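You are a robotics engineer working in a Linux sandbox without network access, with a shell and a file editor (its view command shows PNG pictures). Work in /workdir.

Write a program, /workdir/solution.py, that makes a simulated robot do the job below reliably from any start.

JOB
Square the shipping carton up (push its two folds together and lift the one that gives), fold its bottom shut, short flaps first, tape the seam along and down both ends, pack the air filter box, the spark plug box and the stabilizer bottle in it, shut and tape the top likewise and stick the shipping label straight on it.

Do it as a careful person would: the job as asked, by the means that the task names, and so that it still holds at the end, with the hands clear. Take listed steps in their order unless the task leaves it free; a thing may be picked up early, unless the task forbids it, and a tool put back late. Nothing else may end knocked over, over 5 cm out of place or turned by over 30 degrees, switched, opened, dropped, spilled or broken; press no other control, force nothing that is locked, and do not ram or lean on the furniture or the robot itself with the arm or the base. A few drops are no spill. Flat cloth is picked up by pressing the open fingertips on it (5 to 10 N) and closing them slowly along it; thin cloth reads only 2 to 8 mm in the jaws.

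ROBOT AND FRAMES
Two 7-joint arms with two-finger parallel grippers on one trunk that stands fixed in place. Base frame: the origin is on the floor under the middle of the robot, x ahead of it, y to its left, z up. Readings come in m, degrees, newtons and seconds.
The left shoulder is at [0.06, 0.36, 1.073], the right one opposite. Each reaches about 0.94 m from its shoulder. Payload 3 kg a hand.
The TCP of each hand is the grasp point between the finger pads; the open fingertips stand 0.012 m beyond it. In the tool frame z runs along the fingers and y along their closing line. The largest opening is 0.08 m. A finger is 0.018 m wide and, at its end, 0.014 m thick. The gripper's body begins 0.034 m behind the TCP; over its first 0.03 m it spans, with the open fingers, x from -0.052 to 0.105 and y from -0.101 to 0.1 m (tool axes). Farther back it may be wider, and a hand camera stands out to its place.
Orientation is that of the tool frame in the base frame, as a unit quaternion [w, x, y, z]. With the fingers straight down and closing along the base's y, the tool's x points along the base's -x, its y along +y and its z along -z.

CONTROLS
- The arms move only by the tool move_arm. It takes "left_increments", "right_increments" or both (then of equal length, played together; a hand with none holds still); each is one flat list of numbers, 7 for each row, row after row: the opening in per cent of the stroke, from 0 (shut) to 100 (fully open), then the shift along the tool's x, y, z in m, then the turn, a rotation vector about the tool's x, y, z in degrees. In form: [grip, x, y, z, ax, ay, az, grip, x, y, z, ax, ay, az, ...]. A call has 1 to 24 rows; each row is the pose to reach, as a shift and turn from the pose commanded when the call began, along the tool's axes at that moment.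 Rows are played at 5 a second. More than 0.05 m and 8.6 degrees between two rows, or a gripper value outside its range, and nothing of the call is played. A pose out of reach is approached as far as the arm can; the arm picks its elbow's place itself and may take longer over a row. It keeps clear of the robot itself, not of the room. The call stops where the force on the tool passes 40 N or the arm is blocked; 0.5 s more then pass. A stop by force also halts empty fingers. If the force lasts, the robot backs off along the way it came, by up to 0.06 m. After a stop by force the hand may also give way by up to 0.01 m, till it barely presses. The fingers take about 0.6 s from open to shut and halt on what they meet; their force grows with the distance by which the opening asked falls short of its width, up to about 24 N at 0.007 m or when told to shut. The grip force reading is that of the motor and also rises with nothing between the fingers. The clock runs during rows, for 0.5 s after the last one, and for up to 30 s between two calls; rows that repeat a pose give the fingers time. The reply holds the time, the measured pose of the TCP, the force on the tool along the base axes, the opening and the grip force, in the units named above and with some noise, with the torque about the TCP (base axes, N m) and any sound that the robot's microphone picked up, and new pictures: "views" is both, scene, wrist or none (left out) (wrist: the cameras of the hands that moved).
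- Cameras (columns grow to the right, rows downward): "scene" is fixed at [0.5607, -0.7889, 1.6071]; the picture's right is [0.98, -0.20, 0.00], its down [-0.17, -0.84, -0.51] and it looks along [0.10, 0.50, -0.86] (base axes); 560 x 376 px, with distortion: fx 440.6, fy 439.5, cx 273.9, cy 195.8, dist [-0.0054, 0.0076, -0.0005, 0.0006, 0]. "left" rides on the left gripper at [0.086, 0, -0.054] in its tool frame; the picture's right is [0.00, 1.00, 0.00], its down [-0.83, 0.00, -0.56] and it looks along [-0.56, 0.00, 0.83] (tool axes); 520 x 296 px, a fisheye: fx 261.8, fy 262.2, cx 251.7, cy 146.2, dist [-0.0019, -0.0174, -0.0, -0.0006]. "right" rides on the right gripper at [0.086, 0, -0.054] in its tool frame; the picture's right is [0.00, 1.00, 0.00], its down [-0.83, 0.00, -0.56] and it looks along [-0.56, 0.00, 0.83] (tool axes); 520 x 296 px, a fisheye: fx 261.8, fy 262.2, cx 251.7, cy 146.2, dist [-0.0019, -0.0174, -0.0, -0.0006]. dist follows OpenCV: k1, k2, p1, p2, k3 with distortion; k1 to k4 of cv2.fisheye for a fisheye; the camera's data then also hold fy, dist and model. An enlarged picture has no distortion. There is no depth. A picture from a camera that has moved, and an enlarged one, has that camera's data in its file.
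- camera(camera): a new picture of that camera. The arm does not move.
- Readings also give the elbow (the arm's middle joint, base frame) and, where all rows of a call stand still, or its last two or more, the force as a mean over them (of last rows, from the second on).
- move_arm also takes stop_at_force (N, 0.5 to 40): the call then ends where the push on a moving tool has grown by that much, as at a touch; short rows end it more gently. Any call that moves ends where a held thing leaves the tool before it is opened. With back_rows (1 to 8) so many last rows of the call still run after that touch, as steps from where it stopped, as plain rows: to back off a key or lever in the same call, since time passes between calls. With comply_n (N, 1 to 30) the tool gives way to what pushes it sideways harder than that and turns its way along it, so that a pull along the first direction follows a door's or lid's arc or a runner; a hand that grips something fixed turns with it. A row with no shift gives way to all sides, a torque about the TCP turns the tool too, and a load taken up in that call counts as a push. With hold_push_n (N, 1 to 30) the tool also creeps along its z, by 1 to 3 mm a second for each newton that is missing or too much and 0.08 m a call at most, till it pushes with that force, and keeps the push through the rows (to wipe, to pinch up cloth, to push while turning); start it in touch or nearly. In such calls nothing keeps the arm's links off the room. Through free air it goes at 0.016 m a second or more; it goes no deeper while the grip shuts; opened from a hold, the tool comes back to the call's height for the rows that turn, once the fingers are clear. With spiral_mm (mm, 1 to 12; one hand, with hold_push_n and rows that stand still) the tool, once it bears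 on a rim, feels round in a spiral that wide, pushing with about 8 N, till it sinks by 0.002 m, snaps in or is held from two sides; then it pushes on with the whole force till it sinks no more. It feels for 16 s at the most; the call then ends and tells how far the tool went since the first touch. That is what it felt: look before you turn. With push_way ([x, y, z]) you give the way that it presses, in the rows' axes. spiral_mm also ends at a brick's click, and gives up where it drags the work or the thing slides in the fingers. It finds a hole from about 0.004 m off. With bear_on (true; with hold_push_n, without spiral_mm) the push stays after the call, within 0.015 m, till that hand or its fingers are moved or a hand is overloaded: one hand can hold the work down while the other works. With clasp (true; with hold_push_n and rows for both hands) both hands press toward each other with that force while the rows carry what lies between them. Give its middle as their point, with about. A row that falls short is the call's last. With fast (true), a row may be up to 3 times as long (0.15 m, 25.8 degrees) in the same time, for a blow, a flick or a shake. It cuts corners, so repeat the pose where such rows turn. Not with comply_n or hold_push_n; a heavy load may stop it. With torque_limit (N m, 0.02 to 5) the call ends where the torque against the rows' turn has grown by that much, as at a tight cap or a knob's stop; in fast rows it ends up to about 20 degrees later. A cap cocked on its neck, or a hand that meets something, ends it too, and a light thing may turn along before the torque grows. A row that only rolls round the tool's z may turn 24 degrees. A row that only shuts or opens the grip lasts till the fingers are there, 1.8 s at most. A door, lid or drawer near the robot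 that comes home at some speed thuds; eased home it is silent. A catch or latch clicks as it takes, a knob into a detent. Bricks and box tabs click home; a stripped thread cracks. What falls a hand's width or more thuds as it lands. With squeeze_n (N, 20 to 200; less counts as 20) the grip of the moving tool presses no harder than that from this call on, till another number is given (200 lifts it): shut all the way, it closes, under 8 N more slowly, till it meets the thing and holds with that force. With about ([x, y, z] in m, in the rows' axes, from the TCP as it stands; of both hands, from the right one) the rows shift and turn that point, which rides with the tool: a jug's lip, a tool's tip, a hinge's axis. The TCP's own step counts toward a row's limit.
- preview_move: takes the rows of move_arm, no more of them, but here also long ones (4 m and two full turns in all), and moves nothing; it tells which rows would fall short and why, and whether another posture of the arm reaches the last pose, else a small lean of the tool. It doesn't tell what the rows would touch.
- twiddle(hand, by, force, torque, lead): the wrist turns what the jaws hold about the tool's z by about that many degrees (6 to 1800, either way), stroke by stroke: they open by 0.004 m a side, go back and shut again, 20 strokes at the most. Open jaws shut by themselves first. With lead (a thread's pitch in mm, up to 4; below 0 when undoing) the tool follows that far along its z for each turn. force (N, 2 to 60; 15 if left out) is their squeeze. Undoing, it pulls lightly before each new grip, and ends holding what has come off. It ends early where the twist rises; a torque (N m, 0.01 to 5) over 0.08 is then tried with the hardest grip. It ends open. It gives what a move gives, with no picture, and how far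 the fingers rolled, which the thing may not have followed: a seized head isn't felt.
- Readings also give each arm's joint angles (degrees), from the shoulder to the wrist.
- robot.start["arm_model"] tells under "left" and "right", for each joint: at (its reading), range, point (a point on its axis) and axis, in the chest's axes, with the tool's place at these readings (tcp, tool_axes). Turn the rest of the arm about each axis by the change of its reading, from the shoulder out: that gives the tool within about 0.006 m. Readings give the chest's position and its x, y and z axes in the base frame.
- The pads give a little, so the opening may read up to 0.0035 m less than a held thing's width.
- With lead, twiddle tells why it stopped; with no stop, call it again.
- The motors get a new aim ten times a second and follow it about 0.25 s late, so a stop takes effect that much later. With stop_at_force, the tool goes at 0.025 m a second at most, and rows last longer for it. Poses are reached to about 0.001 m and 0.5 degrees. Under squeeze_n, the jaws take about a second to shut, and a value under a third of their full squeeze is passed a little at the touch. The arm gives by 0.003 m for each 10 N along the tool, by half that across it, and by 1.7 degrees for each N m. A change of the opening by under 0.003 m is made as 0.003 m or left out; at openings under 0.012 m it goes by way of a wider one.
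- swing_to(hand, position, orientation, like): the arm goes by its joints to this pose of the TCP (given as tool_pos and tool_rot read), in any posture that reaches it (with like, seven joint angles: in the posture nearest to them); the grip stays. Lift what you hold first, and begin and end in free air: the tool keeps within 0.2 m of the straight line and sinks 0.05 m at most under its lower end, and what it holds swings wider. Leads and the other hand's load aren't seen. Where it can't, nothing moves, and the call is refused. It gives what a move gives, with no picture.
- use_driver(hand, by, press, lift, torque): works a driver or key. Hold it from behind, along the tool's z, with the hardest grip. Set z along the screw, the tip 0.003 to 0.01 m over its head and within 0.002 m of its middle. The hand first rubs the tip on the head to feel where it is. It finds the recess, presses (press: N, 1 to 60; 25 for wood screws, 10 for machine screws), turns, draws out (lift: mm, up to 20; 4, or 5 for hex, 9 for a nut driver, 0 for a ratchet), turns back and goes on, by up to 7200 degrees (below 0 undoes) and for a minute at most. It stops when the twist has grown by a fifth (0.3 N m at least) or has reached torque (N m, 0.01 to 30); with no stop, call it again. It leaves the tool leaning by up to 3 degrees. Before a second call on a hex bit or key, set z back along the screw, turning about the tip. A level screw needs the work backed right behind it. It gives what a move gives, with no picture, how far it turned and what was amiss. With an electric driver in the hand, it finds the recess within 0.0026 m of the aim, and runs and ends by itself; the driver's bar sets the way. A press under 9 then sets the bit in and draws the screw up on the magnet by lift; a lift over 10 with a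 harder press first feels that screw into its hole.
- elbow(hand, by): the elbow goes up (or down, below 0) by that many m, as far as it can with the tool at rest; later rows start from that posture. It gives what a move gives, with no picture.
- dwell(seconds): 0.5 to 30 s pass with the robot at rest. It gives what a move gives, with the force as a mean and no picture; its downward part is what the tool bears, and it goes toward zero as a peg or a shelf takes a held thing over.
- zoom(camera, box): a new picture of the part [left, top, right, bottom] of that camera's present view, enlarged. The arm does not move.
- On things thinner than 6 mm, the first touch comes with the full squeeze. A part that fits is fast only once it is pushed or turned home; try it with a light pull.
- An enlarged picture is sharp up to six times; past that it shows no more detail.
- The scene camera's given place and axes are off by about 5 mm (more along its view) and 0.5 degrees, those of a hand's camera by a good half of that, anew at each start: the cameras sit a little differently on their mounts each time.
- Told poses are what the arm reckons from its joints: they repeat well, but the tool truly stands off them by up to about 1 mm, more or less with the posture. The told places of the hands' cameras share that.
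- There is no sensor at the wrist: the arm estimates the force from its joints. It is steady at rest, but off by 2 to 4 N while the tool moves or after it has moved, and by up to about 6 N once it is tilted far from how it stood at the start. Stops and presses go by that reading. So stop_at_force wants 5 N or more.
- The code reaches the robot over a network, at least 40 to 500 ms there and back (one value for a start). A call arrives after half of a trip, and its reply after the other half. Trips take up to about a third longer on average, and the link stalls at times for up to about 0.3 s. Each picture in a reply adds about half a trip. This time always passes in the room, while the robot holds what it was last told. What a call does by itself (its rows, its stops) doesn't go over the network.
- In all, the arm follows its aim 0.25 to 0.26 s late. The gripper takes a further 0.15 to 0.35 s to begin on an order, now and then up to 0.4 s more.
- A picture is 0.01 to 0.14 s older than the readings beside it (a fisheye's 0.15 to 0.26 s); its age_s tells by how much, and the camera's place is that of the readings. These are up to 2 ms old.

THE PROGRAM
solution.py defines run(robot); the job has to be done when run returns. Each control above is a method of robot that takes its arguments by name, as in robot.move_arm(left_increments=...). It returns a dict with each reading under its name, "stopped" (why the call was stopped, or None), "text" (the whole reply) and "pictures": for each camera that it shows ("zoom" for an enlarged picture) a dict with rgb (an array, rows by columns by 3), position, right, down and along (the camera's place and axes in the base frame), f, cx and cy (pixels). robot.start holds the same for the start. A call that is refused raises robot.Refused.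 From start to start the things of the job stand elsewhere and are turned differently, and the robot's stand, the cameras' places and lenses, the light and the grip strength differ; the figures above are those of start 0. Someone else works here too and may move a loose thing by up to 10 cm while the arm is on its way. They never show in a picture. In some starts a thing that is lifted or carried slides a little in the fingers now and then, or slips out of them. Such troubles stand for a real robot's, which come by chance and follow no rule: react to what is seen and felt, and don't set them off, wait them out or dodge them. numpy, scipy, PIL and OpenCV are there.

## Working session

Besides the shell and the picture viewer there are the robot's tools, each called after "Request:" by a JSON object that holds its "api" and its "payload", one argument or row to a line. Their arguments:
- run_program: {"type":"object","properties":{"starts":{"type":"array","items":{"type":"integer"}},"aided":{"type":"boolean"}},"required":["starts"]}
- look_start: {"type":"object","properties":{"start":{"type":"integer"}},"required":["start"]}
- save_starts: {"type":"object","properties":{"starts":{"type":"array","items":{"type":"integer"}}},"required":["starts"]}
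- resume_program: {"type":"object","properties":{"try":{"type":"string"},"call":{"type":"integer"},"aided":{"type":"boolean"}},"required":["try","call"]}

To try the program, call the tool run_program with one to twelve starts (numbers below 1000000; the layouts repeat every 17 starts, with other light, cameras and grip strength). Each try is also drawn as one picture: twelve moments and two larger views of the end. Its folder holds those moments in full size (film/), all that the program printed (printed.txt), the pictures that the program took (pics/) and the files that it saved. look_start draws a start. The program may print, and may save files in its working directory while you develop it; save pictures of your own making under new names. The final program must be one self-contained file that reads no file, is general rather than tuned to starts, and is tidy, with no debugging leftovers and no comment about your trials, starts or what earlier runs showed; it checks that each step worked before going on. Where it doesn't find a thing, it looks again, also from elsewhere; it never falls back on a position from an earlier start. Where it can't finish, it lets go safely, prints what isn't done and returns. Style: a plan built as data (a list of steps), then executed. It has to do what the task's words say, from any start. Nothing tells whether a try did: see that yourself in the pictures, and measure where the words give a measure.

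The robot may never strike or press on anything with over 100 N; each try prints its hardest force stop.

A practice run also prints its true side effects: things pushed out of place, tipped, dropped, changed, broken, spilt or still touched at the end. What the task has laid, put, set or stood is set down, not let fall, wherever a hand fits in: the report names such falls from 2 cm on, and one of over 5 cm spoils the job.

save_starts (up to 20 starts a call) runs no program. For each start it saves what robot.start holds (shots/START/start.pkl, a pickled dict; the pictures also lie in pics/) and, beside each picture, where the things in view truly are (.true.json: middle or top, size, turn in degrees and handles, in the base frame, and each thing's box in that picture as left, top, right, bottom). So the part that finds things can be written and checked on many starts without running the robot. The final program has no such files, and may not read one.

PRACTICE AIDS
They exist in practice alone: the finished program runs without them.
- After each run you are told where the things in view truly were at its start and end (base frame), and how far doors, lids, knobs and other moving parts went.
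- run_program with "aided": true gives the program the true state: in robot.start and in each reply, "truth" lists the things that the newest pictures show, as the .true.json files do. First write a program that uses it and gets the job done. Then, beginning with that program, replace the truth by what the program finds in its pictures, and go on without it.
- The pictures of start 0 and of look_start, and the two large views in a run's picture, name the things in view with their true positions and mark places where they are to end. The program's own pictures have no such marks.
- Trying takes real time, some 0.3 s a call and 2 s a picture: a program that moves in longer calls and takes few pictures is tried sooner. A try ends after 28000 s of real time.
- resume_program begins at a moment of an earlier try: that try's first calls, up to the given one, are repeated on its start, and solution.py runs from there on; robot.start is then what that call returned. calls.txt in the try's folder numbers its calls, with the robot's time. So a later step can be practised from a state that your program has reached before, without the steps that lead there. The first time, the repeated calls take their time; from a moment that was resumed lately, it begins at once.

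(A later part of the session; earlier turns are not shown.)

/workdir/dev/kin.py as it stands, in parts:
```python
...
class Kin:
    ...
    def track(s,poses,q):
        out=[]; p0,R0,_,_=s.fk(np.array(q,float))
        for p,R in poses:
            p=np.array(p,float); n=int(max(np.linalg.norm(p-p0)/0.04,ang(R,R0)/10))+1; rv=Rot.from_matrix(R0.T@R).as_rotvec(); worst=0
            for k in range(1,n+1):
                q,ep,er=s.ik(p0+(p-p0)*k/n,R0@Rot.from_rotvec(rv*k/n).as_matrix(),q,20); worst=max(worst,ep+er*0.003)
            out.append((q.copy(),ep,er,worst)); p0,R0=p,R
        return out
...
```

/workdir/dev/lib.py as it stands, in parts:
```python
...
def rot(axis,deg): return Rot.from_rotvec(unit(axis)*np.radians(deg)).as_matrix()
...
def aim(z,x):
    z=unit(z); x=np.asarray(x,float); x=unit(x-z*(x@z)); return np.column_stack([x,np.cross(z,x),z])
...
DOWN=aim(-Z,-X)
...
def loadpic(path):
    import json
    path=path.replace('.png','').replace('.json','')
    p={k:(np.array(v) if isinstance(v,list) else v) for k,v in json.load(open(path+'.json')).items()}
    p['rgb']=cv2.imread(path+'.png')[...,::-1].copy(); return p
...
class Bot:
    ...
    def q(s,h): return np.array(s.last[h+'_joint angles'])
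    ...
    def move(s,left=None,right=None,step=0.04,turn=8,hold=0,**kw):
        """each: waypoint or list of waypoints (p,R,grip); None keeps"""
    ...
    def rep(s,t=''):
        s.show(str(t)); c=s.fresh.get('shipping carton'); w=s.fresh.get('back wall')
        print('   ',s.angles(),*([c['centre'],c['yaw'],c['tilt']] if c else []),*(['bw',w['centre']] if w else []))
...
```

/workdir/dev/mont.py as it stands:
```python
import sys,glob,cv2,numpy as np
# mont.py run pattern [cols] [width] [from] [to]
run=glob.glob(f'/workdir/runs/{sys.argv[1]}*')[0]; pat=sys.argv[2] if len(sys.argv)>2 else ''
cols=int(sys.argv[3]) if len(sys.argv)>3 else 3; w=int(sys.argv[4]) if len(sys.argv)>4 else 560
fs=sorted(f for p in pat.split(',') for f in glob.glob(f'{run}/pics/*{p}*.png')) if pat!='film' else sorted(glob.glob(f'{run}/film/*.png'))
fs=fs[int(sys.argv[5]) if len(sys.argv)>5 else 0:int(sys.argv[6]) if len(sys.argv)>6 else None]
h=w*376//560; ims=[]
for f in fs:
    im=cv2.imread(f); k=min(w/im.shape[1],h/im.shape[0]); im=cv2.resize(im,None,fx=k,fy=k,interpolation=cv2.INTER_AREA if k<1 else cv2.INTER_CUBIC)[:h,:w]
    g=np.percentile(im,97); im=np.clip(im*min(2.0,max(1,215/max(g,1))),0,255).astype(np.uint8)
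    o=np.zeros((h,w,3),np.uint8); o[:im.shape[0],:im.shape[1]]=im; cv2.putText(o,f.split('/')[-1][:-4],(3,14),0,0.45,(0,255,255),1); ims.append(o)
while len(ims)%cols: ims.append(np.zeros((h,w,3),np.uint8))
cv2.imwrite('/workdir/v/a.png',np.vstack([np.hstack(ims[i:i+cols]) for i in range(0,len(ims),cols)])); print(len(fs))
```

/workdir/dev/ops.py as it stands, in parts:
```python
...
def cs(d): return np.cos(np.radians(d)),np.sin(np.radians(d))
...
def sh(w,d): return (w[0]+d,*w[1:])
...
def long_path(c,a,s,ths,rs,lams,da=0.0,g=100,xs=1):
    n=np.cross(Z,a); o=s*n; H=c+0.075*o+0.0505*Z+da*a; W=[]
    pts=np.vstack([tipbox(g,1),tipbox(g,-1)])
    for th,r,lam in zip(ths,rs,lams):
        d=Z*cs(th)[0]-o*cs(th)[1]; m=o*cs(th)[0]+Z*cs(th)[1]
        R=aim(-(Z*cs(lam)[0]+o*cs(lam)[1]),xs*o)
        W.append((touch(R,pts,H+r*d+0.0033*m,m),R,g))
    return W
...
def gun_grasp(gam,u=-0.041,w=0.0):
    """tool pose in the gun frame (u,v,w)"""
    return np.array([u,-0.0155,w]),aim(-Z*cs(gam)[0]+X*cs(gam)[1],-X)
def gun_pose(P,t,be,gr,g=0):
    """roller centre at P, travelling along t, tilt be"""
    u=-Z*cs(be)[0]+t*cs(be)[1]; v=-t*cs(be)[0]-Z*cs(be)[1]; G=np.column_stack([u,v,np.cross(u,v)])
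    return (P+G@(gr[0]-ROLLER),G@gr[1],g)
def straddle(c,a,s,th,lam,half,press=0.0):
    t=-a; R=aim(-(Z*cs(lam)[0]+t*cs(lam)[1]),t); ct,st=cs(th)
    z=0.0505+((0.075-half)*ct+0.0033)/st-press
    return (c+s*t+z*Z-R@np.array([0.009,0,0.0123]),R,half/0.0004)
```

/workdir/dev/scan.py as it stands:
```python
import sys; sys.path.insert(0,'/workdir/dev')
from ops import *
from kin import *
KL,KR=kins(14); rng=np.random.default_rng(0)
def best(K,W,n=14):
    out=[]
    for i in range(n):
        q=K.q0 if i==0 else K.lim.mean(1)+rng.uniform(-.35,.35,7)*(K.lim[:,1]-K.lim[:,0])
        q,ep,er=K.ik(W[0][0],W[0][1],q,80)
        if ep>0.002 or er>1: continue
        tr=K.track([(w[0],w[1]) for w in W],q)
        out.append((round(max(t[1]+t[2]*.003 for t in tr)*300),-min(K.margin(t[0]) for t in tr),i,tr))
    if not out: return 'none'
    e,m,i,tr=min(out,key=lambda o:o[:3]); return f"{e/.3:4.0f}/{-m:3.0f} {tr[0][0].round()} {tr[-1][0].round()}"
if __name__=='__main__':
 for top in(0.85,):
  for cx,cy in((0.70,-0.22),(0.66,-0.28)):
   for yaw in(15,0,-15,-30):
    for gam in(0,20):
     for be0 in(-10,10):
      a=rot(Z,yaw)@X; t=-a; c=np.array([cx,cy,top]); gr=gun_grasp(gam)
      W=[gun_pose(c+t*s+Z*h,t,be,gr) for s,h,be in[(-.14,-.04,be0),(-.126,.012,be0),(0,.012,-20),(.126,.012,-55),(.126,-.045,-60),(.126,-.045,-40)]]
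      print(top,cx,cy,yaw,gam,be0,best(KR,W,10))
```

View /workdir/start0/pics/000_scene.png

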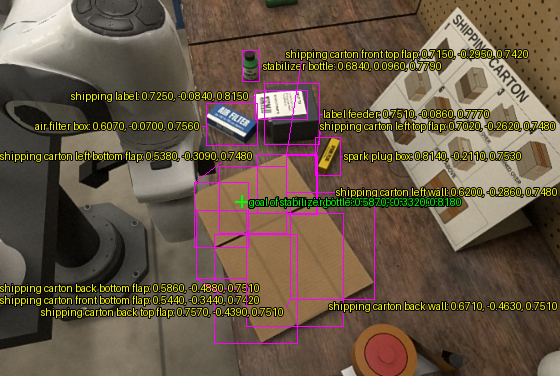

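```bash
cd /workdir; cat shots/14/pics/*scene.true.json | python3 -c "
import json,sys
d=json.load(sys.stdin)
for x in (d if isinstance(d,list) else d.get('things',d)): print(x)
"; ls shots/14 shots/14/pics; ls runs; python3 dev/mont.py 029 film 4 420
```

```text
{'name': 'shipping carton', 'centre': [0.665, -0.193, 0.742], 'size': [0.22, 0.101, 0.004], 'yaw': -93.0, 'tilt': 0, 'foot_top_z': [0.74, 0.743]}
{'name': 'air filter box', 'centre': [0.626, 0.103, 0.756], 'size': [0.115, 0.054, 0.032], 'yaw': 55.0, 'tilt': 0, 'foot_top_z': [0.74, 0.772], 'box': [170, 119, 204, 161]}
{'name': 'shipping carton inside', 'top': [0.62, -0.191, 0.818], 'size': [0.208, 0.138], 'yaw': -93.0}
{'name': 'spark plug box', 'centre': [0.751, 0.049, 0.753], 'size': [0.09, 0.026, 0.026], 'yaw': 20.0, 'tilt': 0, 'foot_top_z': [0.74, 0.766], 'box': [228, 131, 261, 151]}
{'name': 'stabilizer bottle', 'centre': [0.834, 0.151, 0.779], 'size': [0.042, 0.042, 0.079], 'yaw': 73.0, 'tilt': 0, 'foot_top_z': [0.74, 0.819]}
{'name': 'shipping label', 'centre': [0.865, 0.033, 0.815], 'size': [0.076, 0.114, 0.0], 'yaw': -108.0, 'tilt': 0, 'foot_top_z': [0.814, 0.816], 'box': [281, 91, 317, 114]}
{'name': 'shipping carton back bottom flap', 'centre': [0.568, -0.338, 0.751], 'handles': [[0.537, -0.373, 0.751]], 'moves': 'turns', 'axis': [-0.05, -1.0, 0.0], 'pivot': [0.607, -0.34, 0.751], 'now': 0.0, 'shut_open': [90.0, 0.0], 'box': [216, 238, 310, 348]}
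{'name': 'shipping carton front bottom flap', 'centre': [0.576, -0.189, 0.742], 'handles': [[0.548, -0.152, 0.742]], 'moves': 'turns', 'axis': [0.05, 1.0, 0.0], 'pivot': [0.614, -0.191, 0.742], 'now': 0.0, 'shut_open': [90.0, 0.0], 'box': [188, 203, 250, 281]}
{'name': 'shipping carton left bottom flap', 'centre': [0.581, -0.154, 0.748], 'handles': [[0.551, -0.176, 0.749]], 'moves': 'turns', 'axis': [-0.05, -1.0, 0.03], 'pivot': [0.62, -0.156, 0.748], 'now': 0.0, 'shut_open': [90.0, 0.0], 'box': [189, 190, 252, 250]}
{'name': 'shipping carton back wall', 'centre': [0.657, -0.343, 0.751], 'moves': 'turns', 'axis': [-1.0, 0.05, 0.0], 'pivot': [0.652, -0.453, 0.749], 'now': 178.0, 'shut_open': [90.0, 0.0], 'box': [251, 218, 362, 329]}
{'name': 'shipping carton right bottom flap', 'centre': [0.571, -0.374, 0.744], 'handles': [[0.542, -0.348, 0.744]], 'moves': 'turns', 'axis': [0.05, 1.0, -0.03], 'pivot': [0.609, -0.376, 0.744], 'now': -0.0, 'shut_open': [90.0, 0.0], 'box': [271, 328, 311, 348]}
{'name': 'shipping carton left wall', 'centre': [0.666, -0.158, 0.748], 'moves': 'turns', 'axis': [-1.0, 0.05, 0.0], 'pivot': [0.663, -0.233, 0.749], 'now': 2.0, 'shut_open': [90.0, 0.0], 'box': [221, 175, 295, 235]}
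{'name': 'shipping carton right wall', 'centre': [0.655, -0.378, 0.744], 'moves': 'turns', 'axis': [-1.0, 0.05, 0.0], 'pivot': [0.659, -0.303, 0.743], 'now': 2.0, 'shut_open': [90.0, 0.0], 'box': [313, 304, 360, 329]}
{'name': 'shipping carton back top flap', 'centre': [0.746, -0.347, 0.751], 'handles': [[0.776, -0.349, 0.751]], 'moves': 'turns', 'axis': [0.05, 1.0, 0.0], 'pivot': [0.708, -0.345, 0.751], 'now': 0.0, 'shut_open': [90.0, 0.0], 'box': [298, 205, 395, 301]}
{'name': 'shipping carton front top flap', 'centre': [0.753, -0.198, 0.742], 'handles': [[0.783, -0.199, 0.742]], 'moves': 'turns', 'axis': [-0.05, -1.0, 0.0], 'pivot': [0.715, -0.196, 0.742], 'now': 0.0, 'shut_open': [90.0, 0.0], 'box': [292, 166, 327, 218]}
{'name': 'shipping carton left top flap', 'centre': [0.751, -0.162, 0.748], 'handles': [[0.781, -0.164, 0.748]], 'moves': 'turns', 'axis': [0.05, 1.0, -0.03], 'pivot': [0.713, -0.16, 0.748], 'now': 0.0, 'shut_open': [90.0, 0.0], 'box': [262, 165, 326, 218]}
shots/14:
pics
start.pkl

shots/14/pics:
000_left.json
000_left.png
000_left.true.json
000_right.json
000_right.png
000_right.true.json
000_scene.json
000_scene.png
000_scene.true.json
002_start0
003_start16
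004_start16
005_start16
006_start16
007_start16
008_start14
009_start14
010_start14
011_start14
012_start16
013_start16
014_start16
015_start16
016_start16
017_start14
018_start14
019_start14
020_start14
021_start14
022_start14
023_start14
024_start14
025_start14
026_start14
027_start14
028_start14
029_start14
030_start14
031_start16
032_start14
033_start14
034_start14
035_start14
036_start14
037_start14
12
```

View /workdir/v/a.png

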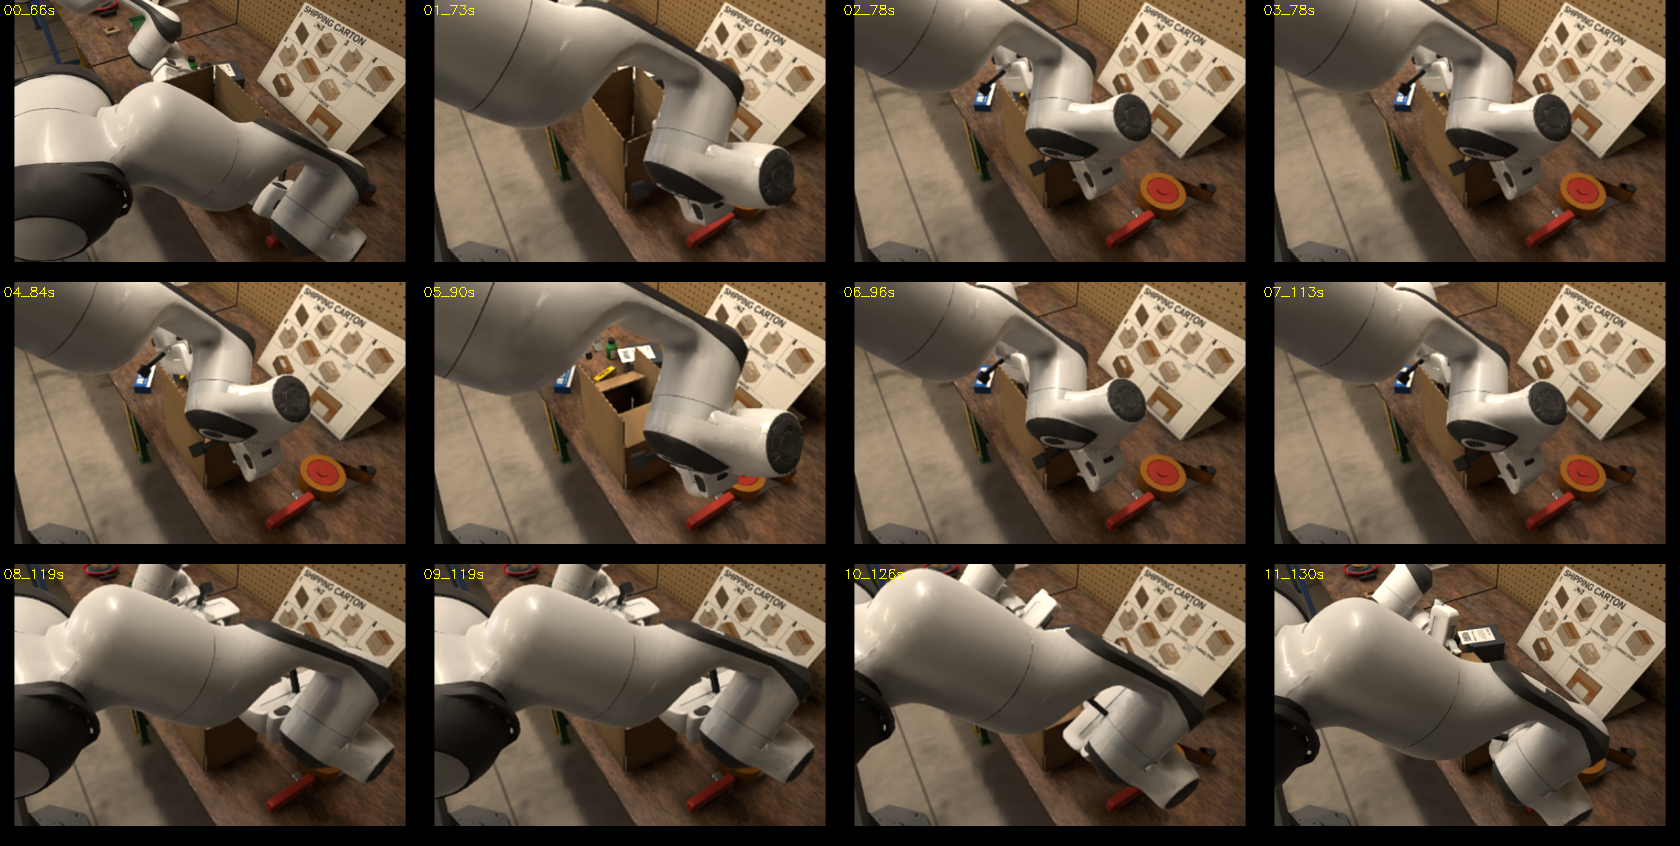

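```bash
cd /workdir; ls v; ls runs/029_start14 runs/029_start14/pics; cat runs/029_start14/printed.txt | cut -c1-220; ls runs/029_start14/*.py 2>/dev/null
```

```text
a.png
b.png
m0.png
m1.png
runs/029_start14:
calls.txt
film
film.png
pics
printed.txt
solution.py

runs/029_start14/pics:
065_left.json
065_left.png
065_right.json
065_right.png
068_left.json
068_left.png
068_right.json
068_right.png
069_left.json
069_left.png
069_right.json
069_right.png
071_left.json
071_left.png
071_right.json
071_right.png
074_left.json
074_left.png
074_right.json
074_right.png
077_left.json
077_left.png
077_right.json
077_right.png
078_left.json
078_left.png
078_right.json
078_right.png
079_left.json
079_left.png
079_right.json
079_right.png
080_left.json
080_left.png
080_right.json
080_right.png
082_left.json
082_left.png
082_right.json
082_right.png
083_left.json
083_left.png
083_right.json
083_right.png
130 t=95.0 | l [ 0.6443 -0.1418  0.8812] e1/0 F[ 1.1 -2.2  2.8] g80.0 | r [ 0.6375 -0.3765  0.8797] e1/0 F[2.  5.  1.8] g80.0
    bbf=0 bw=91 fbf=0 ftf=1 lbf=127 ltf=0 lw=89 rbf=130 rtf=-0 rw=89 [0.579, -0.255, 0.866] -91.0 90 bw [0.732, -0.263, 0.866]
137 t=96.2 | l [ 0.6438 -0.138   0.8774] e1/0 F[ 0.  -2.6  2.3] g80.0 | r [ 0.6376 -0.3799  0.8766] e1/0 F[0.9 4.9 2.1] g80.0
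    bbf=0 bw=92 fbf=0 ftf=1 lbf=134 ltf=0 lw=88 rbf=136 rtf=-0 rw=88 [0.579, -0.256, 0.866] -91.0 90 bw [0.732, -0.262, 0.866]
144 t=97.4 | l [ 0.6444 -0.1347  0.8741] e1/0 F[ 1.  -2.1  2.5] g80.0 | r [ 0.6374 -0.3835  0.8735] e0/0 F[1.1 4.1 3.2] g80.0
    bbf=0 bw=91 fbf=0 ftf=1 lbf=140 ltf=0 lw=89 rbf=142 rtf=-0 rw=89 [0.579, -0.256, 0.866] -91.0 90 bw [0.733, -0.262, 0.866]
free t=115.6 | l [ 0.6458 -0.0881  0.9712] e1/0 F[ 1.9  1.7 -0.2] g80.0 | r [ 0.6362 -0.43    0.9716] e1/0 F[1.4 0.6 0.6] g80.0
    bbf=0 bw=91 fbf=0 ftf=1 lbf=86 ltf=0 lw=89 rbf=86 rtf=-0 rw=89 [0.579, -0.256, 0.866] -91.0 90 bw [0.733, -0.262, 0.866]
pinch t=121.2 | l [ 0.7353 -0.1579  0.976 ] e1/0 F[1.8 2.4 1.3] g2.9 | r [ 0.7299 -0.3644  0.9763] e0/0 F[2.  0.4 1.8] g3.3
    bbf=-0 btf=1 bw=92 fbf=0 lbf=86 ltf=0 lw=88 rbf=86 rtf=-0 rw=88 [0.579, -0.254, 0.866] -92.0 90 bw [0.732, -0.262, 0.866]
10 t=122.7 | l [ 0.7248 -0.1577  0.9753] e1/0 F[2.8 3.  3.3] g2.9 | r [ 0.7197 -0.3638  0.9756] e0/0 F[3.  0.2 4.3] g3.3
    bbf=10 btf=1 bw=92 fbf=0 lbf=86 ltf=0 lw=88 rbf=86 rtf=-0 rw=88 [0.578, -0.254, 0.866] -91.0 90 bw [0.732, -0.262, 0.867]
20 t=124.2 | l [ 0.7149 -0.1572  0.973 ] e1/0 F[3.4 2.  0.4] g2.9 | r [ 0.7095 -0.3639  0.9732] e1/0 F[2.1 0.1 5.6] g3.3
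    bbf=19 btf=1 bw=92 fbf=0 ftf=1 lbf=86 ltf=0 lw=88 rbf=86 rtf=-0 rw=88 [0.578, -0.254, 0.866] -92.0 90 bw [0.732, -0.262, 0.867]
40 t=126.0 | l [ 0.697 -0.157  0.963] e1/0 F[1.9 2.4 2.4] g2.9 | r [ 0.6914 -0.3634  0.9632] e1/0 F[2.8 0.6 3.7] g3.3
    bbf=39 btf=1 bw=91 fbf=0 ftf=1 lbf=86 ltf=0 lw=89 rbf=87 rtf=-0 rw=89 [0.578, -0.254, 0.867] -92.0 90 bw [0.731, -0.262, 0.867]
60 t=127.9 | l [ 0.6831 -0.1566  0.9478] e1/0 F[1.7 3.2 1.7] g2.9 | r [ 0.6771 -0.3632  0.948 ] e1/0 F[ 1.4 -0.5  5.1] g3.3
    bbf=59 bw=92 fbf=0 lbf=87 ltf=0 lw=88 rbf=88 rtf=-0 rw=88 [0.577, -0.254, 0.866] -92.0 90 bw [0.731, -0.262, 0.867]
75 t=129.6 | l [ 0.6757 -0.1561  0.9339] e1/0 F[0.9 3.1 3. ] g2.9 | r [ 0.6707 -0.3626  0.934 ] e0/0 F[3.2 0.4 7.1] g3.3
    bbf=74 bw=92 fbf=0 lbf=89 ltf=0 lw=88 rbf=90 rtf=-0 rw=88 [0.576, -0.254, 0.866] -92.0 90 bw [0.73, -0.262, 0.867]
runs/029_start14/solution.py
```

```bash
cd /workdir; cat >> dev/ops.py <<'E'
def flap_pinch(c,yaw,sn,g,dz=0.0,depth=0.018,top=0.1265,xs=-1):
    a=rot(Z,yaw)@X; n=np.cross(Z,a)
    return (c+sn*0.0767*n+Z*(top-depth+dz),aim(-Z,xs*a),g)
E
cat > solution.py <<'E'
import sys,time; sys.path.insert(0,'/workdir/dev')
from ops import *
def run(robot):
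    b=Bot(robot); b.grip={'left':100,'right':100}
    c0=np.array([0.656,-0.259,0.866]); y0=-91.5; c1=np.array([0.70,-0.25,0.866]); y1=0
    p,R=b.cmd['left']
    b.move(left=[(p+0.08*Z+0.05*Y,R),(np.array([0.55,0.05,1.08]),DOWN)],right=[(b.cmd['right'][0]+0.1*Z,None),flap_pinch(c0,y0,-1,50,0.06)]); b.rep('above')
    b.move(right=flap_pinch(c0,y0,-1,50),step=0.02,hold=1)
    b.move(right=flap_pinch(c0,y0,-1,0),hold=4,views='both'); b.rep('pinch')
    b.move(right=flap_pinch(c0,y0,-1,0,0.004),hold=1,views='both'); b.rep('lift')
    for fs in((.1,.2,.3,.4,.5),(.6,.7,.8,.9,1)):
        b.move(right=[flap_pinch(c0+(c1-c0)*f,y0+(y1-y0)*f,-1,0,0.004) for f in fs],turn=5,hold=1,views='both'); b.rep('yaw')
    b.move(right=flap_pinch(c1,y1,-1,0),hold=1)
    b.move(right=[flap_pinch(c1,y1,-1,50)]*3+[flap_pinch(c1,y1,-1,50,0.06)],hold=1,views='both'); b.rep('free')
    a=X
    ths=[0,10,20,30,40,50,60,70,76]; rs=np.interp(ths,[0,76],[.06,.05]); lams=np.interp(ths,[0,76],[50,40])
    L=long_path(c1,a,1,ths,rs,lams,xs=-1); Rr=long_path(c1,a,-1,ths,rs,lams,xs=-1)
    b.move(left=[sh(L[0],0.04*Y+0.1*Z),sh(L[0],0.02*Y)],right=[sh(Rr[0],-0.04*Y+0.1*Z),sh(Rr[0],-0.02*Y)],hold=1,views='both'); b.rep('pre'); print(b.q('left'),b.q('right'))
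    for i in(1,3,5,7):
        b.move(left=L[i-1:i+2],right=Rr[i-1:i+2],step=0.008,hold=1,views='both'); b.rep(ths[i+1])
    b.move(left=sh(L[-1],0.08*Y+0.08*Z),right=sh(Rr[-1],-0.08*Y+0.08*Z),step=0.02,hold=2,views='both'); b.rep('free')
E
cat > /tmp/t.py <<'E'
import sys; sys.path.insert(0,'/workdir/dev')
from scan import *
c1=np.array([0.70,-0.25,0.866]); ths=[0,40,76]
for xs in(1,-1):
  for l in([50,40],[65,50]):
    print(xs,l,'L',best(KL,long_path(c1,X,1,ths,np.interp(ths,[0,76],[.06,.05]),np.interp(ths,[0,76],l),xs=xs),4),'R',best(KR,long_path(c1,X,-1,ths,np.interp(ths,[0,76],[.06,.05]),np.interp(ths,[0,76],l),xs=xs),4))
E
python3 /tmp/t.py
```

```text
1 [50, 40] L    0/ 37 [ 11.  51.  34.  76.  30.  36. -83.] [ 26.  62.  23.  53.  18.  45. -67.] R    0/ 71 [  -9.   28.   -2.   99.   52.   75. -126.] [  -1.   27.   -2.  103.   48.   62. -120.]
1 [65, 50] L    0/ 41 [  33.   47.   -2.   75.   84.   52. -113.] [ 42.  58.  -9.  57.  67.  49. -90.] R    0/ 66 [ -10.   33.   -5.   96.   64.   87. -132.] [   0.   29.   -6.  102.   58.   70. -127.]
-1 [50, 40] L    0/ 20 [15. 49. 27. 75. 38. 38. 93.] [ 52.  65. -32.  49.  72.  59.  99.] R    0/ 59 [-8. 28. -4. 99. 53. 75. 54.] [  1.  27.  -3. 103.  48.  62.  60.]
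-1 [65, 50] L    0/ 31 [ 59.  56. -44.  76. 111.  71.  69.] [ 59.  67. -46.  57.  98.  63.  88.] R    0/ 65 [-12.  33.  -3.  96.  63.  86.  48.] [ -1.  29.  -4. 102.  57.  69.  54.]
```

```bash
cd /workdir; sed -i 's/,xs=-1); Rr=/,xs=1); Rr=/; s/lams,xs=-1)$/lams,xs=1)/' solution.py; grep -n long_path solution.py
```

```text
17:    L=long_path(c1,a,1,ths,rs,lams,xs=1); Rr=long_path(c1,a,-1,ths,rs,lams,xs=1)
```

Request:
{"api": "resume_program", "payload": {
  "try": "029_start14",
  "call": 51,
  "aided": true
}}

```text
start 14: the program ran to its end; ended at 147 s after 14 calls; force stops 0; side effects: none; picture: runs/038_start14/film.png
truly, at the start (base frame, m): shipping carton middle [0.665, -0.193, 0.742], turned -93.0 degrees; air filter box middle [0.626, 0.103, 0.756], turned 55.0 degrees; shipping carton inside top [0.62, -0.191, 0.818], turned -93.0 degrees; spark plug box middle [0.751, 0.049, 0.753], turned 20.0 degrees; stabilizer bottle middle [0.834, 0.151, 0.779], turned 73.0 degrees; shipping label middle [0.865, 0.033, 0.815], turned -108.0 degrees; shipping carton back bottom flap middle [0.568, -0.338, 0.751], turned to 0.0 degrees (shut 90.0, open 0.0); shipping carton front bottom flap middle [0.576, -0.189, 0.742], turned to 0.0 degrees (shut 90.0, open 0.0); shipping carton left bottom flap middle [0.581, -0.154, 0.748], turned to 0.0 degrees (shut 90.0, open 0.0); shipping carton back wall middle [0.657, -0.343, 0.751], turned to 178.0 degrees (shut 90.0, open 0.0); shipping carton right bottom flap middle [0.571, -0.374, 0.744], turned to -0.0 degrees (shut 90.0, open 0.0); shipping carton left wall middle [0.666, -0.158, 0.748], turned to 2.0 degrees (shut 90.0, open 0.0); shipping carton right wall middle [0.655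, -0.378, 0.744], turned to 2.0 degrees (shut 90.0, open 0.0); shipping carton back top flap middle [0.746, -0.347, 0.751], turned to 0.0 degrees (shut 90.0, open 0.0); shipping carton front top flap middle [0.753, -0.198, 0.742], turned to 0.0 degrees (shut 90.0, open 0.0); shipping carton left top flap middle [0.751, -0.162, 0.748], turned to 0.0 degrees (shut 90.0, open 0.0)
truly, at the end (base frame, m): shipping carton middle [0.701, -0.326, 0.866], turned 0.0 degrees; air filter box middle [0.626, 0.103, 0.756], turned 55.0 degrees; spark plug box middle [0.751, 0.049, 0.753], turned 20.0 degrees; stabilizer bottle middle [0.834, 0.151, 0.779], turned 73.0 degrees; shipping label middle [0.865, 0.033, 0.815], turned -108.0 degrees; shipping carton back bottom flap middle [0.702, -0.194, 0.949], turned to 34.6 degrees (shut 90.0, open 0.0); shipping carton front bottom flap middle [0.701, -0.304, 0.948], turned to 35.0 degrees (shut 90.0, open 0.0); shipping carton back wall middle [0.702, -0.172, 0.866], turned to 90.7 degrees (shut 90.0, open 0.0); shipping carton left bottom flap middle [0.628, -0.249, 0.916], turned to 86.1 degrees (shut 90.0, open 0.0); shipping carton right bottom flap middle [0.775, -0.249, 0.916], turned to 86.4 degrees (shut 90.0, open 0.0); shipping carton left wall middle [0.589, -0.249, 0.866], turned to 89.3 degrees (shut 90.0, open 0.0); shipping carton back top flap middle [0.702, -0.173, 0.778], turned to 0.6 degrees (shut 90.0, open 0.0); shipping carton front top flap middle [0.701, -0.325, 0.778], turned to 0.8 degrees (shut 90.0, open 0.0); shipping carton left top flap middle [0.589, -0.249, 0.782], turned to 0.0 degrees (shut 90.0, open 0.0); shipping carton right top flap middle [0.813, -0.249, 0.782], turned to -0.0 degrees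 (shut 90.0, open 0.0); red tape gun middle [0.797, -0.508, 0.769], turned 1.0 degrees
truly, parts that move: shipping carton back bottom flap turns from 90 (shut) to 0 (open) degrees: 0 at the start, 0 to 71.4 on the way, 34.6 at the end; shipping carton front bottom flap turns from 90 (shut) to 0 (open) degrees: 0 at the start, -1.6 to 72.4 on the way, 35 at the end; shipping carton left bottom flap turns from 90 (shut) to 0 (open) degrees: 0 at the start, 0 to 141.1 on the way, 86.1 at the end; shipping carton back wall turns from 90 (shut) to 0 (open) degrees: 178 at the start, 90.7 to 178 on the way, 90.7 at the end; shipping carton right bottom flap turns from 90 (shut) to 0 (open) degrees: -0 at the start, -0 to 142.5 on the way, 86.4 at the end; shipping carton left wall turns from 90 (shut) to 0 (open) degrees: 2 at the start, 2 to 89.3 on the way, 89.3 at the end; shipping carton right wall turns from 90 (shut) to 0 (open) degrees: 2 at the start, 2 to 88.7 on the way, 87.4 at the end; shipping carton back top flap turns from 90 (shut) to 0 (open) degrees: 0 at the start, 0 to 1.1 on the way, 0.6 at the end
g80.0 | r [ 0.5795 -0.2571  0.979 ] e1/0 F[ 0.4 -0.3 -0.3] g3.3
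    bbf=0 btf=1 bw=92 fbf=-1 ftf=1 lbf=86 ltf=0 lw=88 rbf=86 rtf=-0 rw=88 [0.578, -0.256, 0.871] -91.0 92 bw [0.731, -0.263, 0.866]
yaw t=126.8 | l [0.5502 0.0498 1.0807] e1/0 F[ 1.7  0.4 -0.1] g80.0 | r [ 0.6232 -0.3087  0.9788] e1/0 F[ 0.4  0.3 -0.4] g3.3
    bbf=0 btf=1 bw=93 fbf=-1 ftf=1 lbf=86 ltf=0 lw=87 rbf=86 rtf=-0 rw=87 [0.621, -0.308, 0.87] -46.0 91 bw [0.736, -0.206, 0.867]
yaw t=129.6 | l [0.5502 0.0498 1.0807] e1/0 F[0.9 1.  0.3] g80.0 | r [ 0.7004 -0.3263  0.9782] e1/0 F[ 0.   0.2 -0.1] g3.3
    bbf=0 bw=93 fbf=-2 ftf=1 lbf=85 ltf=0 lw=87 rbf=86 rtf=-0 rw=87 [0.699, -0.327, 0.87] 0.0 91 bw [0.706, -0.174, 0.866]
free t=132.9 | l [0.5501 0.0498 1.0807] e1/0 F[0.8 1.1 0.1] g80.0 | r [ 0.7003 -0.3265  1.0345] e0/1 F[ 0.8 -0.1 -0.2] g40.4
    bbf=0 bw=93 fbf=-0 ftf=1 lbf=85 ltf=0 lw=87 rbf=86 rtf=-0 rw=87 [0.699, -0.326, 0.866] 0.0 90 bw [0.705, -0.172, 0.866]
pre t=137.0 | l [ 0.7002 -0.1366  0.9774] e0/0 F[0.5 1.4 0.9] g80.0 | r [ 0.7008 -0.3635  0.9772] e1/0 F[0.7 0.6 1.2] g80.0
    bbf=0 btf=1 bw=93 fbf=-0 ftf=1 lbf=85 ltf=0 lw=87 rbf=86 rtf=-0 rw=87 [0.699, -0.326, 0.866] 0.0 90 bw [0.705, -0.172, 0.866]
[ -2.5  56.3  50.6  80.5   8.9  32.4 -73.5] [ -41.9   33.8   35.3   98.6   33.4   67.3 -116.9]
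20 t=139.2 | l [ 0.7019 -0.174   0.9749] e3/0 F[0.6 9.3 2.3] g80.0 | r [ 0.7013 -0.3272  0.9743] e4/0 F[ 0.6 -7.8  4. ] g80.0
    bbf=18 btf=1 bw=92 fbf=16 ftf=1 lbf=86 ltf=0 lw=88 rbf=86 [0.699, -0.326, 0.866] 0.0 90 bw [0.704, -0.173, 0.866]
40 t=141.2 | l [ 0.7011 -0.1917  0.9657] e3/0 F[0.2 8.8 1.3] g80.0 | r [ 0.7012 -0.31    0.9665] e5/0 F[ 2.7 -7.5  1.9] g79.8
    bbf=38 btf=1 bw=91 fbf=36 ftf=0 lbf=87 ltf=0 lw=89 [0.7, -0.326, 0.867] 0.0 90 bw [0.703, -0.172, 0.866]
60 t=143.0 | l [ 0.7016 -0.213   0.9622] e4/0 F[1.7 8.9 1.2] g80.0 | r [ 0.7009 -0.2871  0.9616] e4/0 F[ 0.5 -6.4  5. ] g80.0
    bbf=57 btf=1 bw=91 fbf=56 ftf=0 lbf=88 ltf=0 lw=89 [0.701, -0.325, 0.866] 0.0 90 bw [0.703, -0.172, 0.866]
76 t=144.7 | l [ 0.7016 -0.2201  0.9506] e4/0 F[2.9 3.9 6.1] g79.8 | r [ 0.701  -0.2797  0.9495] e3/0 F[ 0.3 -3.2  6.5] g80.0
    bbf=71 btf=1 bw=91 fbf=72 ftf=0 lbf=89 ltf=0 lw=89 [0.701, -0.326, 0.866] 0.0 90 bw [0.703, -0.172, 0.866]
free t=146.9 | l [ 0.7003 -0.1418  1.0266] e1/0 F[1.1 1.5 2.1] g80.0 | r [ 0.7    -0.3585  1.0268] e0/0 F[1.1 0.9 0.3] g80.0
    bbf=35 btf=1 bw=91 fbf=35 ftf=1 lbf=86 ltf=0 lw=89 rbf=86 rtf=-0 [0.701, -0.326, 0.866] 0.0 90 bw [0.702, -0.172, 0.866]
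```

```bash
cd /workdir
cat runs/038_start14/calls.txt | tail -3; cat runs/032_start14/solution.py; cat dev/ortho.py; ls runs/032_start14/pics runs/016_start16/pics | head -80
```

```text
63 143.0 s move_arm
64 144.7 s move_arm
65 146.9 s move_arm
import sys,time; sys.path.insert(0,'/workdir/dev')
from ops import *
def run(robot):
    b=Bot(robot); b.grip={'left':20,'right':20}
    a=rot(Z,-92)@X; n=np.cross(Z,a); t=-a; c=np.array([0.6545,-0.2555,0.866])
    G=rot(Z,1); g0=np.array([0.797,-0.508,0.769]); gr=gun_grasp(20,w=0.004)
    P,R=g0+G@gr[0],G@gr[1]
    b.move(left=(b.cmd['left'][0]+[0,0.06,0.08],),right=(b.cmd['right'][0]+[0,-0.08,0.05],None,70))
    r=b.swing('right',P+0.15*Z,R); b.show('swing'); print(b.q('right'))
    b.move(right=(P,R,70),hold=1); b.move(right=(P,R,0),hold=4); b.show('grip')
    b.move(right=(P+0.03*Z,R,0),step=0.01,hold=1,views='wrist'); b.show('lift'); print(b.fresh.get('red tape gun'))
    b.move(right=(P+[-0.1,-0.03,0.36],R,0),hold=1)
    W=[straddle(c,a,0.0,th,30,h,p) for th,h,p in[(25,.04,0),(40,.04,0),(50,.036,0),(60,.03,0),(75,.022,0),(90,.018,0),(90,.018,0.004)]]
    b.swing('left',W[0][0]+0.05*Z,W[0][1]); b.show('swing'); print(b.q('left'))
    b.move(left=W[0],hold=2)
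    b.move(left=W[1:4],step=0.006,hold=1,views='wrist'); b.rep('60')
    b.move(left=W[4:],step=0.004,hold=2,views='wrist'); b.rep('90')
    top=c+(0.0505+0.0033)*Z
    w=gun_pose(top-0.20*t+0.04*Z,t,5,gr)
    b.swing('right',w[0],w[1],like=[-93,53,87,126,-153,22,-73]); b.show('swing'); print(b.q('right'))
    b.move(right=gun_pose(top-0.15*t-0.045*Z,t,5,gr),step=0.02,hold=2,views='both'); b.rep('ready'); print(b.fresh.get('red tape gun'))
from lib import *
def ortho(pic,o,ex,ey,w,h,res):
    """image whose centre is o, columns along ex, rows along ey"""
    u,v=np.meshgrid((np.arange(int(w/res))+.5)*res-w/2,(np.arange(int(h/res))+.5)*res-h/2)
    P=np.asarray(o)+u[...,None]*ex+v[...,None]*ey
    uv=project(pic,P.reshape(-1,3)).reshape(*u.shape,2).astype(np.float32)
    return cv2.remap(pic['rgb'],uv[...,0],uv[...,1],cv2.INTER_CUBIC)
def grid(im,w,h,res,step=0.02,o=(0,0)):
    im=im.copy()
    for k in range(-40,41):
        x=int((w/2+k*step)/res); y=int((h/2+k*step)/res)
        if 0<=x<im.shape[1]: im[::3,x]=(0,255,255); cv2.putText(im,f'{(o[0]+k*step)*1000:.0f}',(x+1,10),0,0.35,(0,255,255))
        if 0<=y<im.shape[0]: im[y,::3]=(0,255,255); cv2.putText(im,f'{(o[1]+k*step)*1000:.0f}',(1,y-1),0,0.35,(0,255,255))
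    return im
def save(im,name='a'): cv2.imwrite(f'/workdir/v/{name}.png',np.ascontiguousarray(im[...,::-1]))
def bright(im): return np.clip(im*min(2.5,max(1,215/max(np.percentile(im,97),1))),0,255).astype(np.uint8)
runs/016_start16/pics:
012_zoom.json
012_zoom.png
022_zoom.json
022_zoom.png
028_zoom.json
028_zoom.png
035_zoom.json
035_zoom.png
042_zoom.json
042_zoom.png

runs/032_start14/pics:
099_left.json
099_left.png
099_right.json
099_right.png
099_scene.json
099_scene.png
104_right.json
104_right.png
109_left.json
109_left.png
111_left.json
111_left.png
113_right.json
113_right.png
113_scene.json
113_scene.png
```

```bash
cd /workdir; ls runs/01[2-5]_start16/pics/*.png | tr '\n' ' '; cat > /tmp/t.py <<'E'
import sys,glob; sys.path.insert(0,'/workdir/dev')
from ortho import *
import json
for f in sorted(glob.glob('/workdir/runs/01[2-5]_start16/pics/*.png')):
    p=loadpic(f); print(f.split('/')[-3][:3],f.split('/')[-1],p['position'],p['along'],round(p['f']),p['rgb'].shape)
E
python3 /tmp/t.py; grep -o "red tape gun middle[^;]*" -r runs/012_start16/*.txt | head; python3 - <<'E'
import json
for c in('scene','right'):
  for x in json.load(open(f'/workdir/shots/16/pics/000_{c}.true.json')):
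    if 'gun' in x['name']: print(x)
E
```

```text
runs/012_start16/pics/000_left.png runs/012_start16/pics/000_right.png runs/012_start16/pics/000_scene.png runs/012_start16/pics/002_right.png runs/012_start16/pics/003_zoom.png runs/012_start16/pics/006_right.png runs/012_start16/pics/007_zoom.png runs/013_start16/pics/000_left.png runs/013_start16/pics/000_right.png runs/013_start16/pics/000_scene.png runs/013_start16/pics/002_right.png runs/013_start16/pics/004_right.png runs/013_start16/pics/005_right.png runs/013_start16/pics/008_right.png runs/013_start16/pics/008_scene.png runs/013_start16/pics/009_zoom.png runs/014_start16/pics/011_zoom.png runs/014_start16/pics/021_right.png runs/014_start16/pics/023_zoom.png runs/014_start16/pics/024_left.png runs/014_start16/pics/025_zoom.png runs/014_start16/pics/027_zoom.png runs/014_start16/pics/028_left.png runs/014_start16/pics/029_zoom.png runs/014_start16/pics/032_zoom.png runs/014_start16/pics/034_zoom.png runs/014_start16/pics/036_zoom.png runs/015_start16/pics/012_zoom.png runs/015_start16/pics/019_zoom.png runs/015_start16/pics/026_zoom.png runs/015_start16/pics/027_left.png runs/015_start16/pics/028_zoom.png 012 000_left.png [0.5695 0.2402 1.1108] [ 0.5616  0.0002 -0.8275] 262 (296, 520, 3)
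012 000_right.png [ 0.4161 -0.3466  1.1472] [ 0.562   0.0009 -0.8272] 262 (296, 520, 3)
012 000_scene.png [ 0.6101 -0.9054  1.3804] [ 0.1294  0.7676 -0.6278] 464 (376, 560, 3)
012 002_right.png [ 0.8626 -0.5328  0.9509] [ 0.1804 -0.6184 -0.7648] 262 (296, 520, 3)
012 003_zoom.png [ 0.8627 -0.5322  0.9519] [ 0.1825 -0.6186 -0.7641] 1364 (520, 520, 3)
012 006_right.png [ 0.9005 -0.6311  0.9838] [-0.1393 -0.2131 -0.967 ] 262 (296, 520, 3)
012 007_zoom.png [ 0.9007 -0.6311  0.984 ] [-0.1394 -0.2135 -0.9669] 1303 (520, 520, 3)
013 000_left.png [0.5695 0.2402 1.1108] [ 0.5616  0.0002 -0.8275] 262 (296, 520, 3)
013 000_right.png [ 0.4161 -0.3466  1.1472] [ 0.562   0.0009 -0.8272] 262 (296, 520, 3)
013 000_scene.png [ 0.6101 -0.9054  1.3804] [ 0.1294  0.7676 -0.6278] 464 (376, 560, 3)
013 002_right.png [ 0.6153 -0.6883  0.8223] [ 0.5567  0.0997 -0.8248] 262 (296, 520, 3)
013 004_right.png [ 0.6154 -0.6883  0.8225] [ 0.5553  0.0983 -0.8259] 262 (296, 520, 3)
013 005_right.png [ 0.6154 -0.6882  0.9729] [ 0.5506  0.0969 -0.8292] 262 (296, 520, 3)
013 008_right.png [ 0.6816 -0.4588  1.0865] [ 0.5878  0.584  -0.5598] 262 (296, 520, 3)
013 008_scene.png [ 0.6101 -0.9054  1.3804] [ 0.1294  0.7676 -0.6278] 464 (376, 560, 3)
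013 009_zoom.png [ 0.6101 -0.9054  1.3804] [ 0.1294  0.7676 -0.6278] 1700 (375, 560, 3)
014 011_zoom.png [ 0.6101 -0.9054  1.3804] [ 0.1294  0.7676 -0.6278] 1700 (375, 560, 3)
014 021_right.png [ 0.7255 -0.4418  1.0339] [ 0.5795  0.5862 -0.5661] 262 (296, 520, 3)
014 023_zoom.png [ 0.6101 -0.9054  1.3804] [ 0.1294  0.7676 -0.6278] 1906 (375, 560, 3)
014 024_left.png [ 0.5323 -0.1252  0.7791] [ 0.7386 -0.4081 -0.5366] 262 (296, 520, 3)
014 025_zoom.png [ 0.5323 -0.1252  0.7791] [ 0.7386 -0.4081 -0.5366] 608 (520, 520, 3)
014 027_zoom.png [ 0.6101 -0.9054  1.3804] [ 0.1294  0.7676 -0.6278] 1906 (375, 560, 3)
014 028_left.png [ 0.5321 -0.1253  0.7789] [ 0.7393 -0.4087 -0.5351] 262 (296, 520, 3)
014 029_zoom.png [ 0.5321 -0.1253  0.7789] [ 0.7393 -0.4088 -0.5351] 608 (520, 520, 3)
014 032_zoom.png [ 0.6101 -0.9054  1.3804] [ 0.1294  0.7676 -0.6278] 1906 (375, 560, 3)
014 034_zoom.png [ 0.6101 -0.9054  1.3804] [ 0.1294  0.7676 -0.6278] 1906 (375, 560, 3)
014 036_zoom.png [ 0.6101 -0.9054  1.3804] [ 0.1294  0.7676 -0.6278] 1906 (375, 560, 3)
015 012_zoom.png [ 0.6101 -0.9054  1.3804] [ 0.1294  0.7676 -0.6278] 1700 (375, 560, 3)
015 019_zoom.png [ 0.6101 -0.9054  1.3804] [ 0.1294  0.7676 -0.6278] 1863 (375, 560, 3)
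015 026_zoom.png [ 0.6101 -0.9054  1.3804] [ 0.1294  0.7676 -0.6278] 2226 (375, 560, 3)
015 027_left.png [0.5696 0.2403 1.1108] [ 0.5615  0.0002 -0.8275] 262 (296, 520, 3)
015 028_zoom.png [0.5696 0.2403 1.1108] [ 0.5615  0.0002 -0.8275] 604 (520, 520, 3)Traceback (most recent call last):
  File "<stdin>", line 4, in <module>
TypeError: string indices must be integers, not 'str'
```

```bash
cd /workdir; cat > /tmp/t.py <<'E'
import cv2,numpy as np
fs=['runs/012_start16/pics/007_zoom.png','runs/012_start16/pics/003_zoom.png','runs/013_start16/pics/009_zoom.png']
ims=[cv2.imread(f) for f in fs]; ims=[cv2.resize(i,None,fx=520/i.shape[0],fy=520/i.shape[0]) for i in ims]
im=np.hstack(ims); im=np.clip(im*1.3,0,255).astype(np.uint8); cv2.imwrite('v/a.png',im)
E
python3 /tmp/t.py
```

```text
(no output)
```

View /workdir/v/a.png

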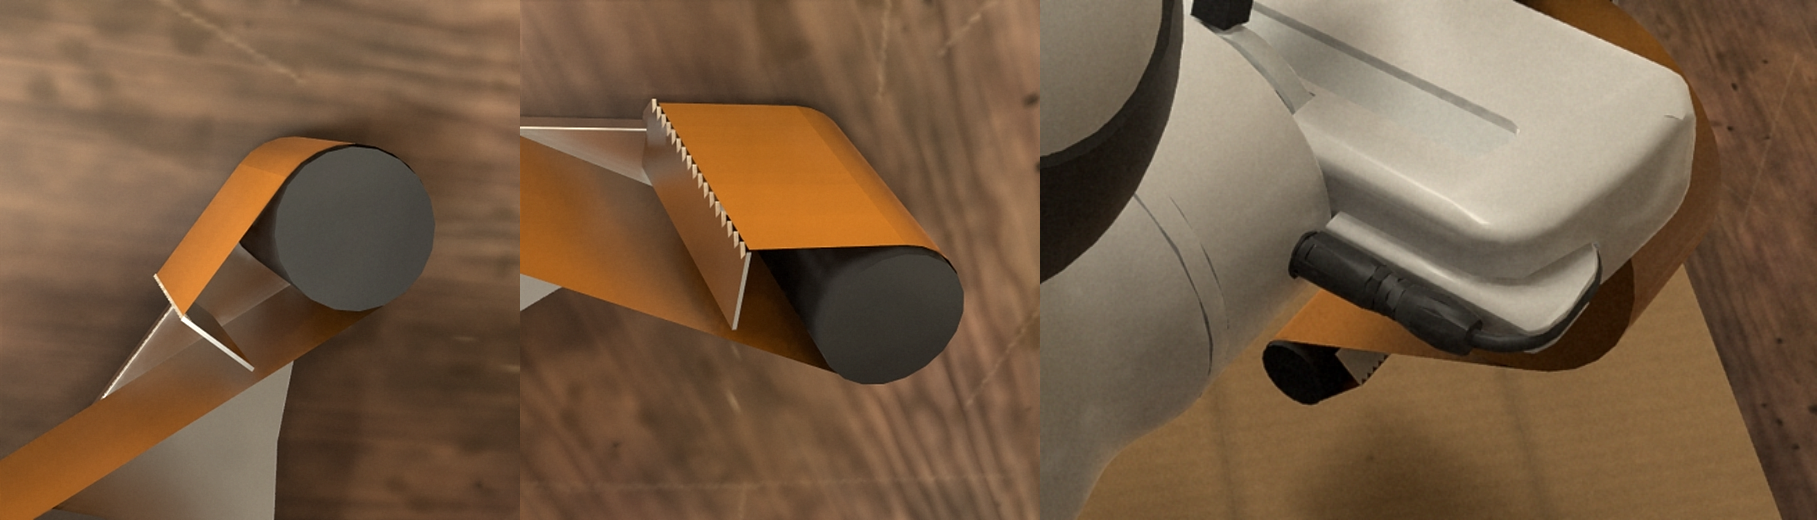

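```bash
cd /workdir; cat > /tmp/t.py <<'E'
import sys; sys.path.insert(0,'/workdir/dev')
from scan import *
c=np.array([0.7015,-0.249,0.866]); a=X; t=-a; n=Y; top=c+0.0538*Z
for lam in(30,40):
    W=[straddle(c,a,0.075,th,lam,h,p) for th,h,p in[(25,.04,0),(60,.03,0),(90,.018,0.004)]]
    print('strad',lam,best(KL,W,6))
    W=[(w[0],w[1]@rot(Z,180),w[2]) for w in W]; print('  flipped',best(KL,W,6))
for s in(-0.02,0.03):
  for xs in(1,-1):
    R=aim(-(Z*cs(45)[0]+n*cs(45)[1]),xs*n); print('side',s,xs,best(KL,[(top+s*t+0.055*n+0.05*Z,R),(top+s*t+0.055*n+0.01*Z,R)],6))
for gam in(0,10):
  for be0 in(-10,0,10):
    gr=gun_grasp(gam,w=0.004)
    W=[gun_pose(top+t*s+Z*h,t,be,gr) for s,h,be in[(-.14,-.045,be0),(-.126,.012,be0),(0.02,.012,be0),(.126,.012,-55),(.126,-.045,-55),(.126,-.045,-35)]]
    print(gam,be0,best(KR,W,8))
gr=gun_grasp(0,w=0.004); G=rot(Z,1); g0=np.array([0.797,-0.508,0.769]); P,R=g0+G@gr[0],G@gr[1]
w=gun_pose(top-0.15*t+0.1*Z,t,0,gr)
for q,ep,er,wo in KR.track([(P,R),(P+[-0.05,0,0.3],R),(w[0],w[1]),gun_pose(top-0.14*t-0.045*Z,t,0,gr)[:2]],KR.q0): print(q.round(),ep,er,wo)
E
python3 /tmp/t.py
```

```text
strad 30    0/ 44 [ 44.  50.  13.  59. -39.  58.  68.] [ 45.  55.  10.  62. -41.  50.  72.]
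  flipped    0/ 45 [  52.   49.   -2.   60.  -27.   55. -117.] [  52.   54.   -3.   63.  -29.   47. -112.]
strad 40    0/ 45 [ 63.  47. -18.  69. -27.  44.  70.] [ 64.  53. -21.  71. -27.  37.  74.]
  flipped    0/ 47 [  51.   46.    0.   68.  -43.   48. -104.] [ 52.  52.  -2.  69. -46.  42. -98.]
side -0.02 1    0/ 35 [ 19.  61.  31.  56.  17.  44. -71.] [ 19.  64.  31.  56.  17.  41. -73.]
side -0.02 -1    0/ 26 [-124.  -67.  130.   52.   93.   68.   93.] [-122.  -72.  127.   52.   99.   68.   91.]
side 0.03 1    0/ 48 [ 26.  48.  18.  74.  39.  38. -82.] [ 26.  51.  18.  74.  40.  36. -85.]
side 0.03 -1    0/ 31 [ 54.  50. -26.  71.  74.  53.  88.] [ 54.  53. -25.  71.  77.  52.  85.]
0 -10    0/ 26 [-26.  70.  44.  47.  49.  84.  65.] [-78.  11.  65. 139.  73.  90.   2.]
0 0 none
0 10 none
10 -10    0/ 20 [-24.  63.  36.  52.  50.  81.  65.] [-59.  -3.  46. 143.  81.  90.   3.]
10 0 none
10 10 none
[-12.  53.  -2.  83.   2.  44. -16.] 6.630754106917086e-07 5.041559869231363e-05 8.143222067686495e-07
[-12.  21.  -3.  90.   1.  69. -16.] 1.4480747101240893e-09 2.27749566973981e-07 3.778574375821729e-07
[-27.  78.  83.  36.  11.  80.  96.] 0.03661831516614143 1.5446276069925042 0.08180497199032453
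[-27.  84.  73.  36.  17.  81.  85.] 0.018993773512210137 0.9414693513150263 0.03363735868423686
```

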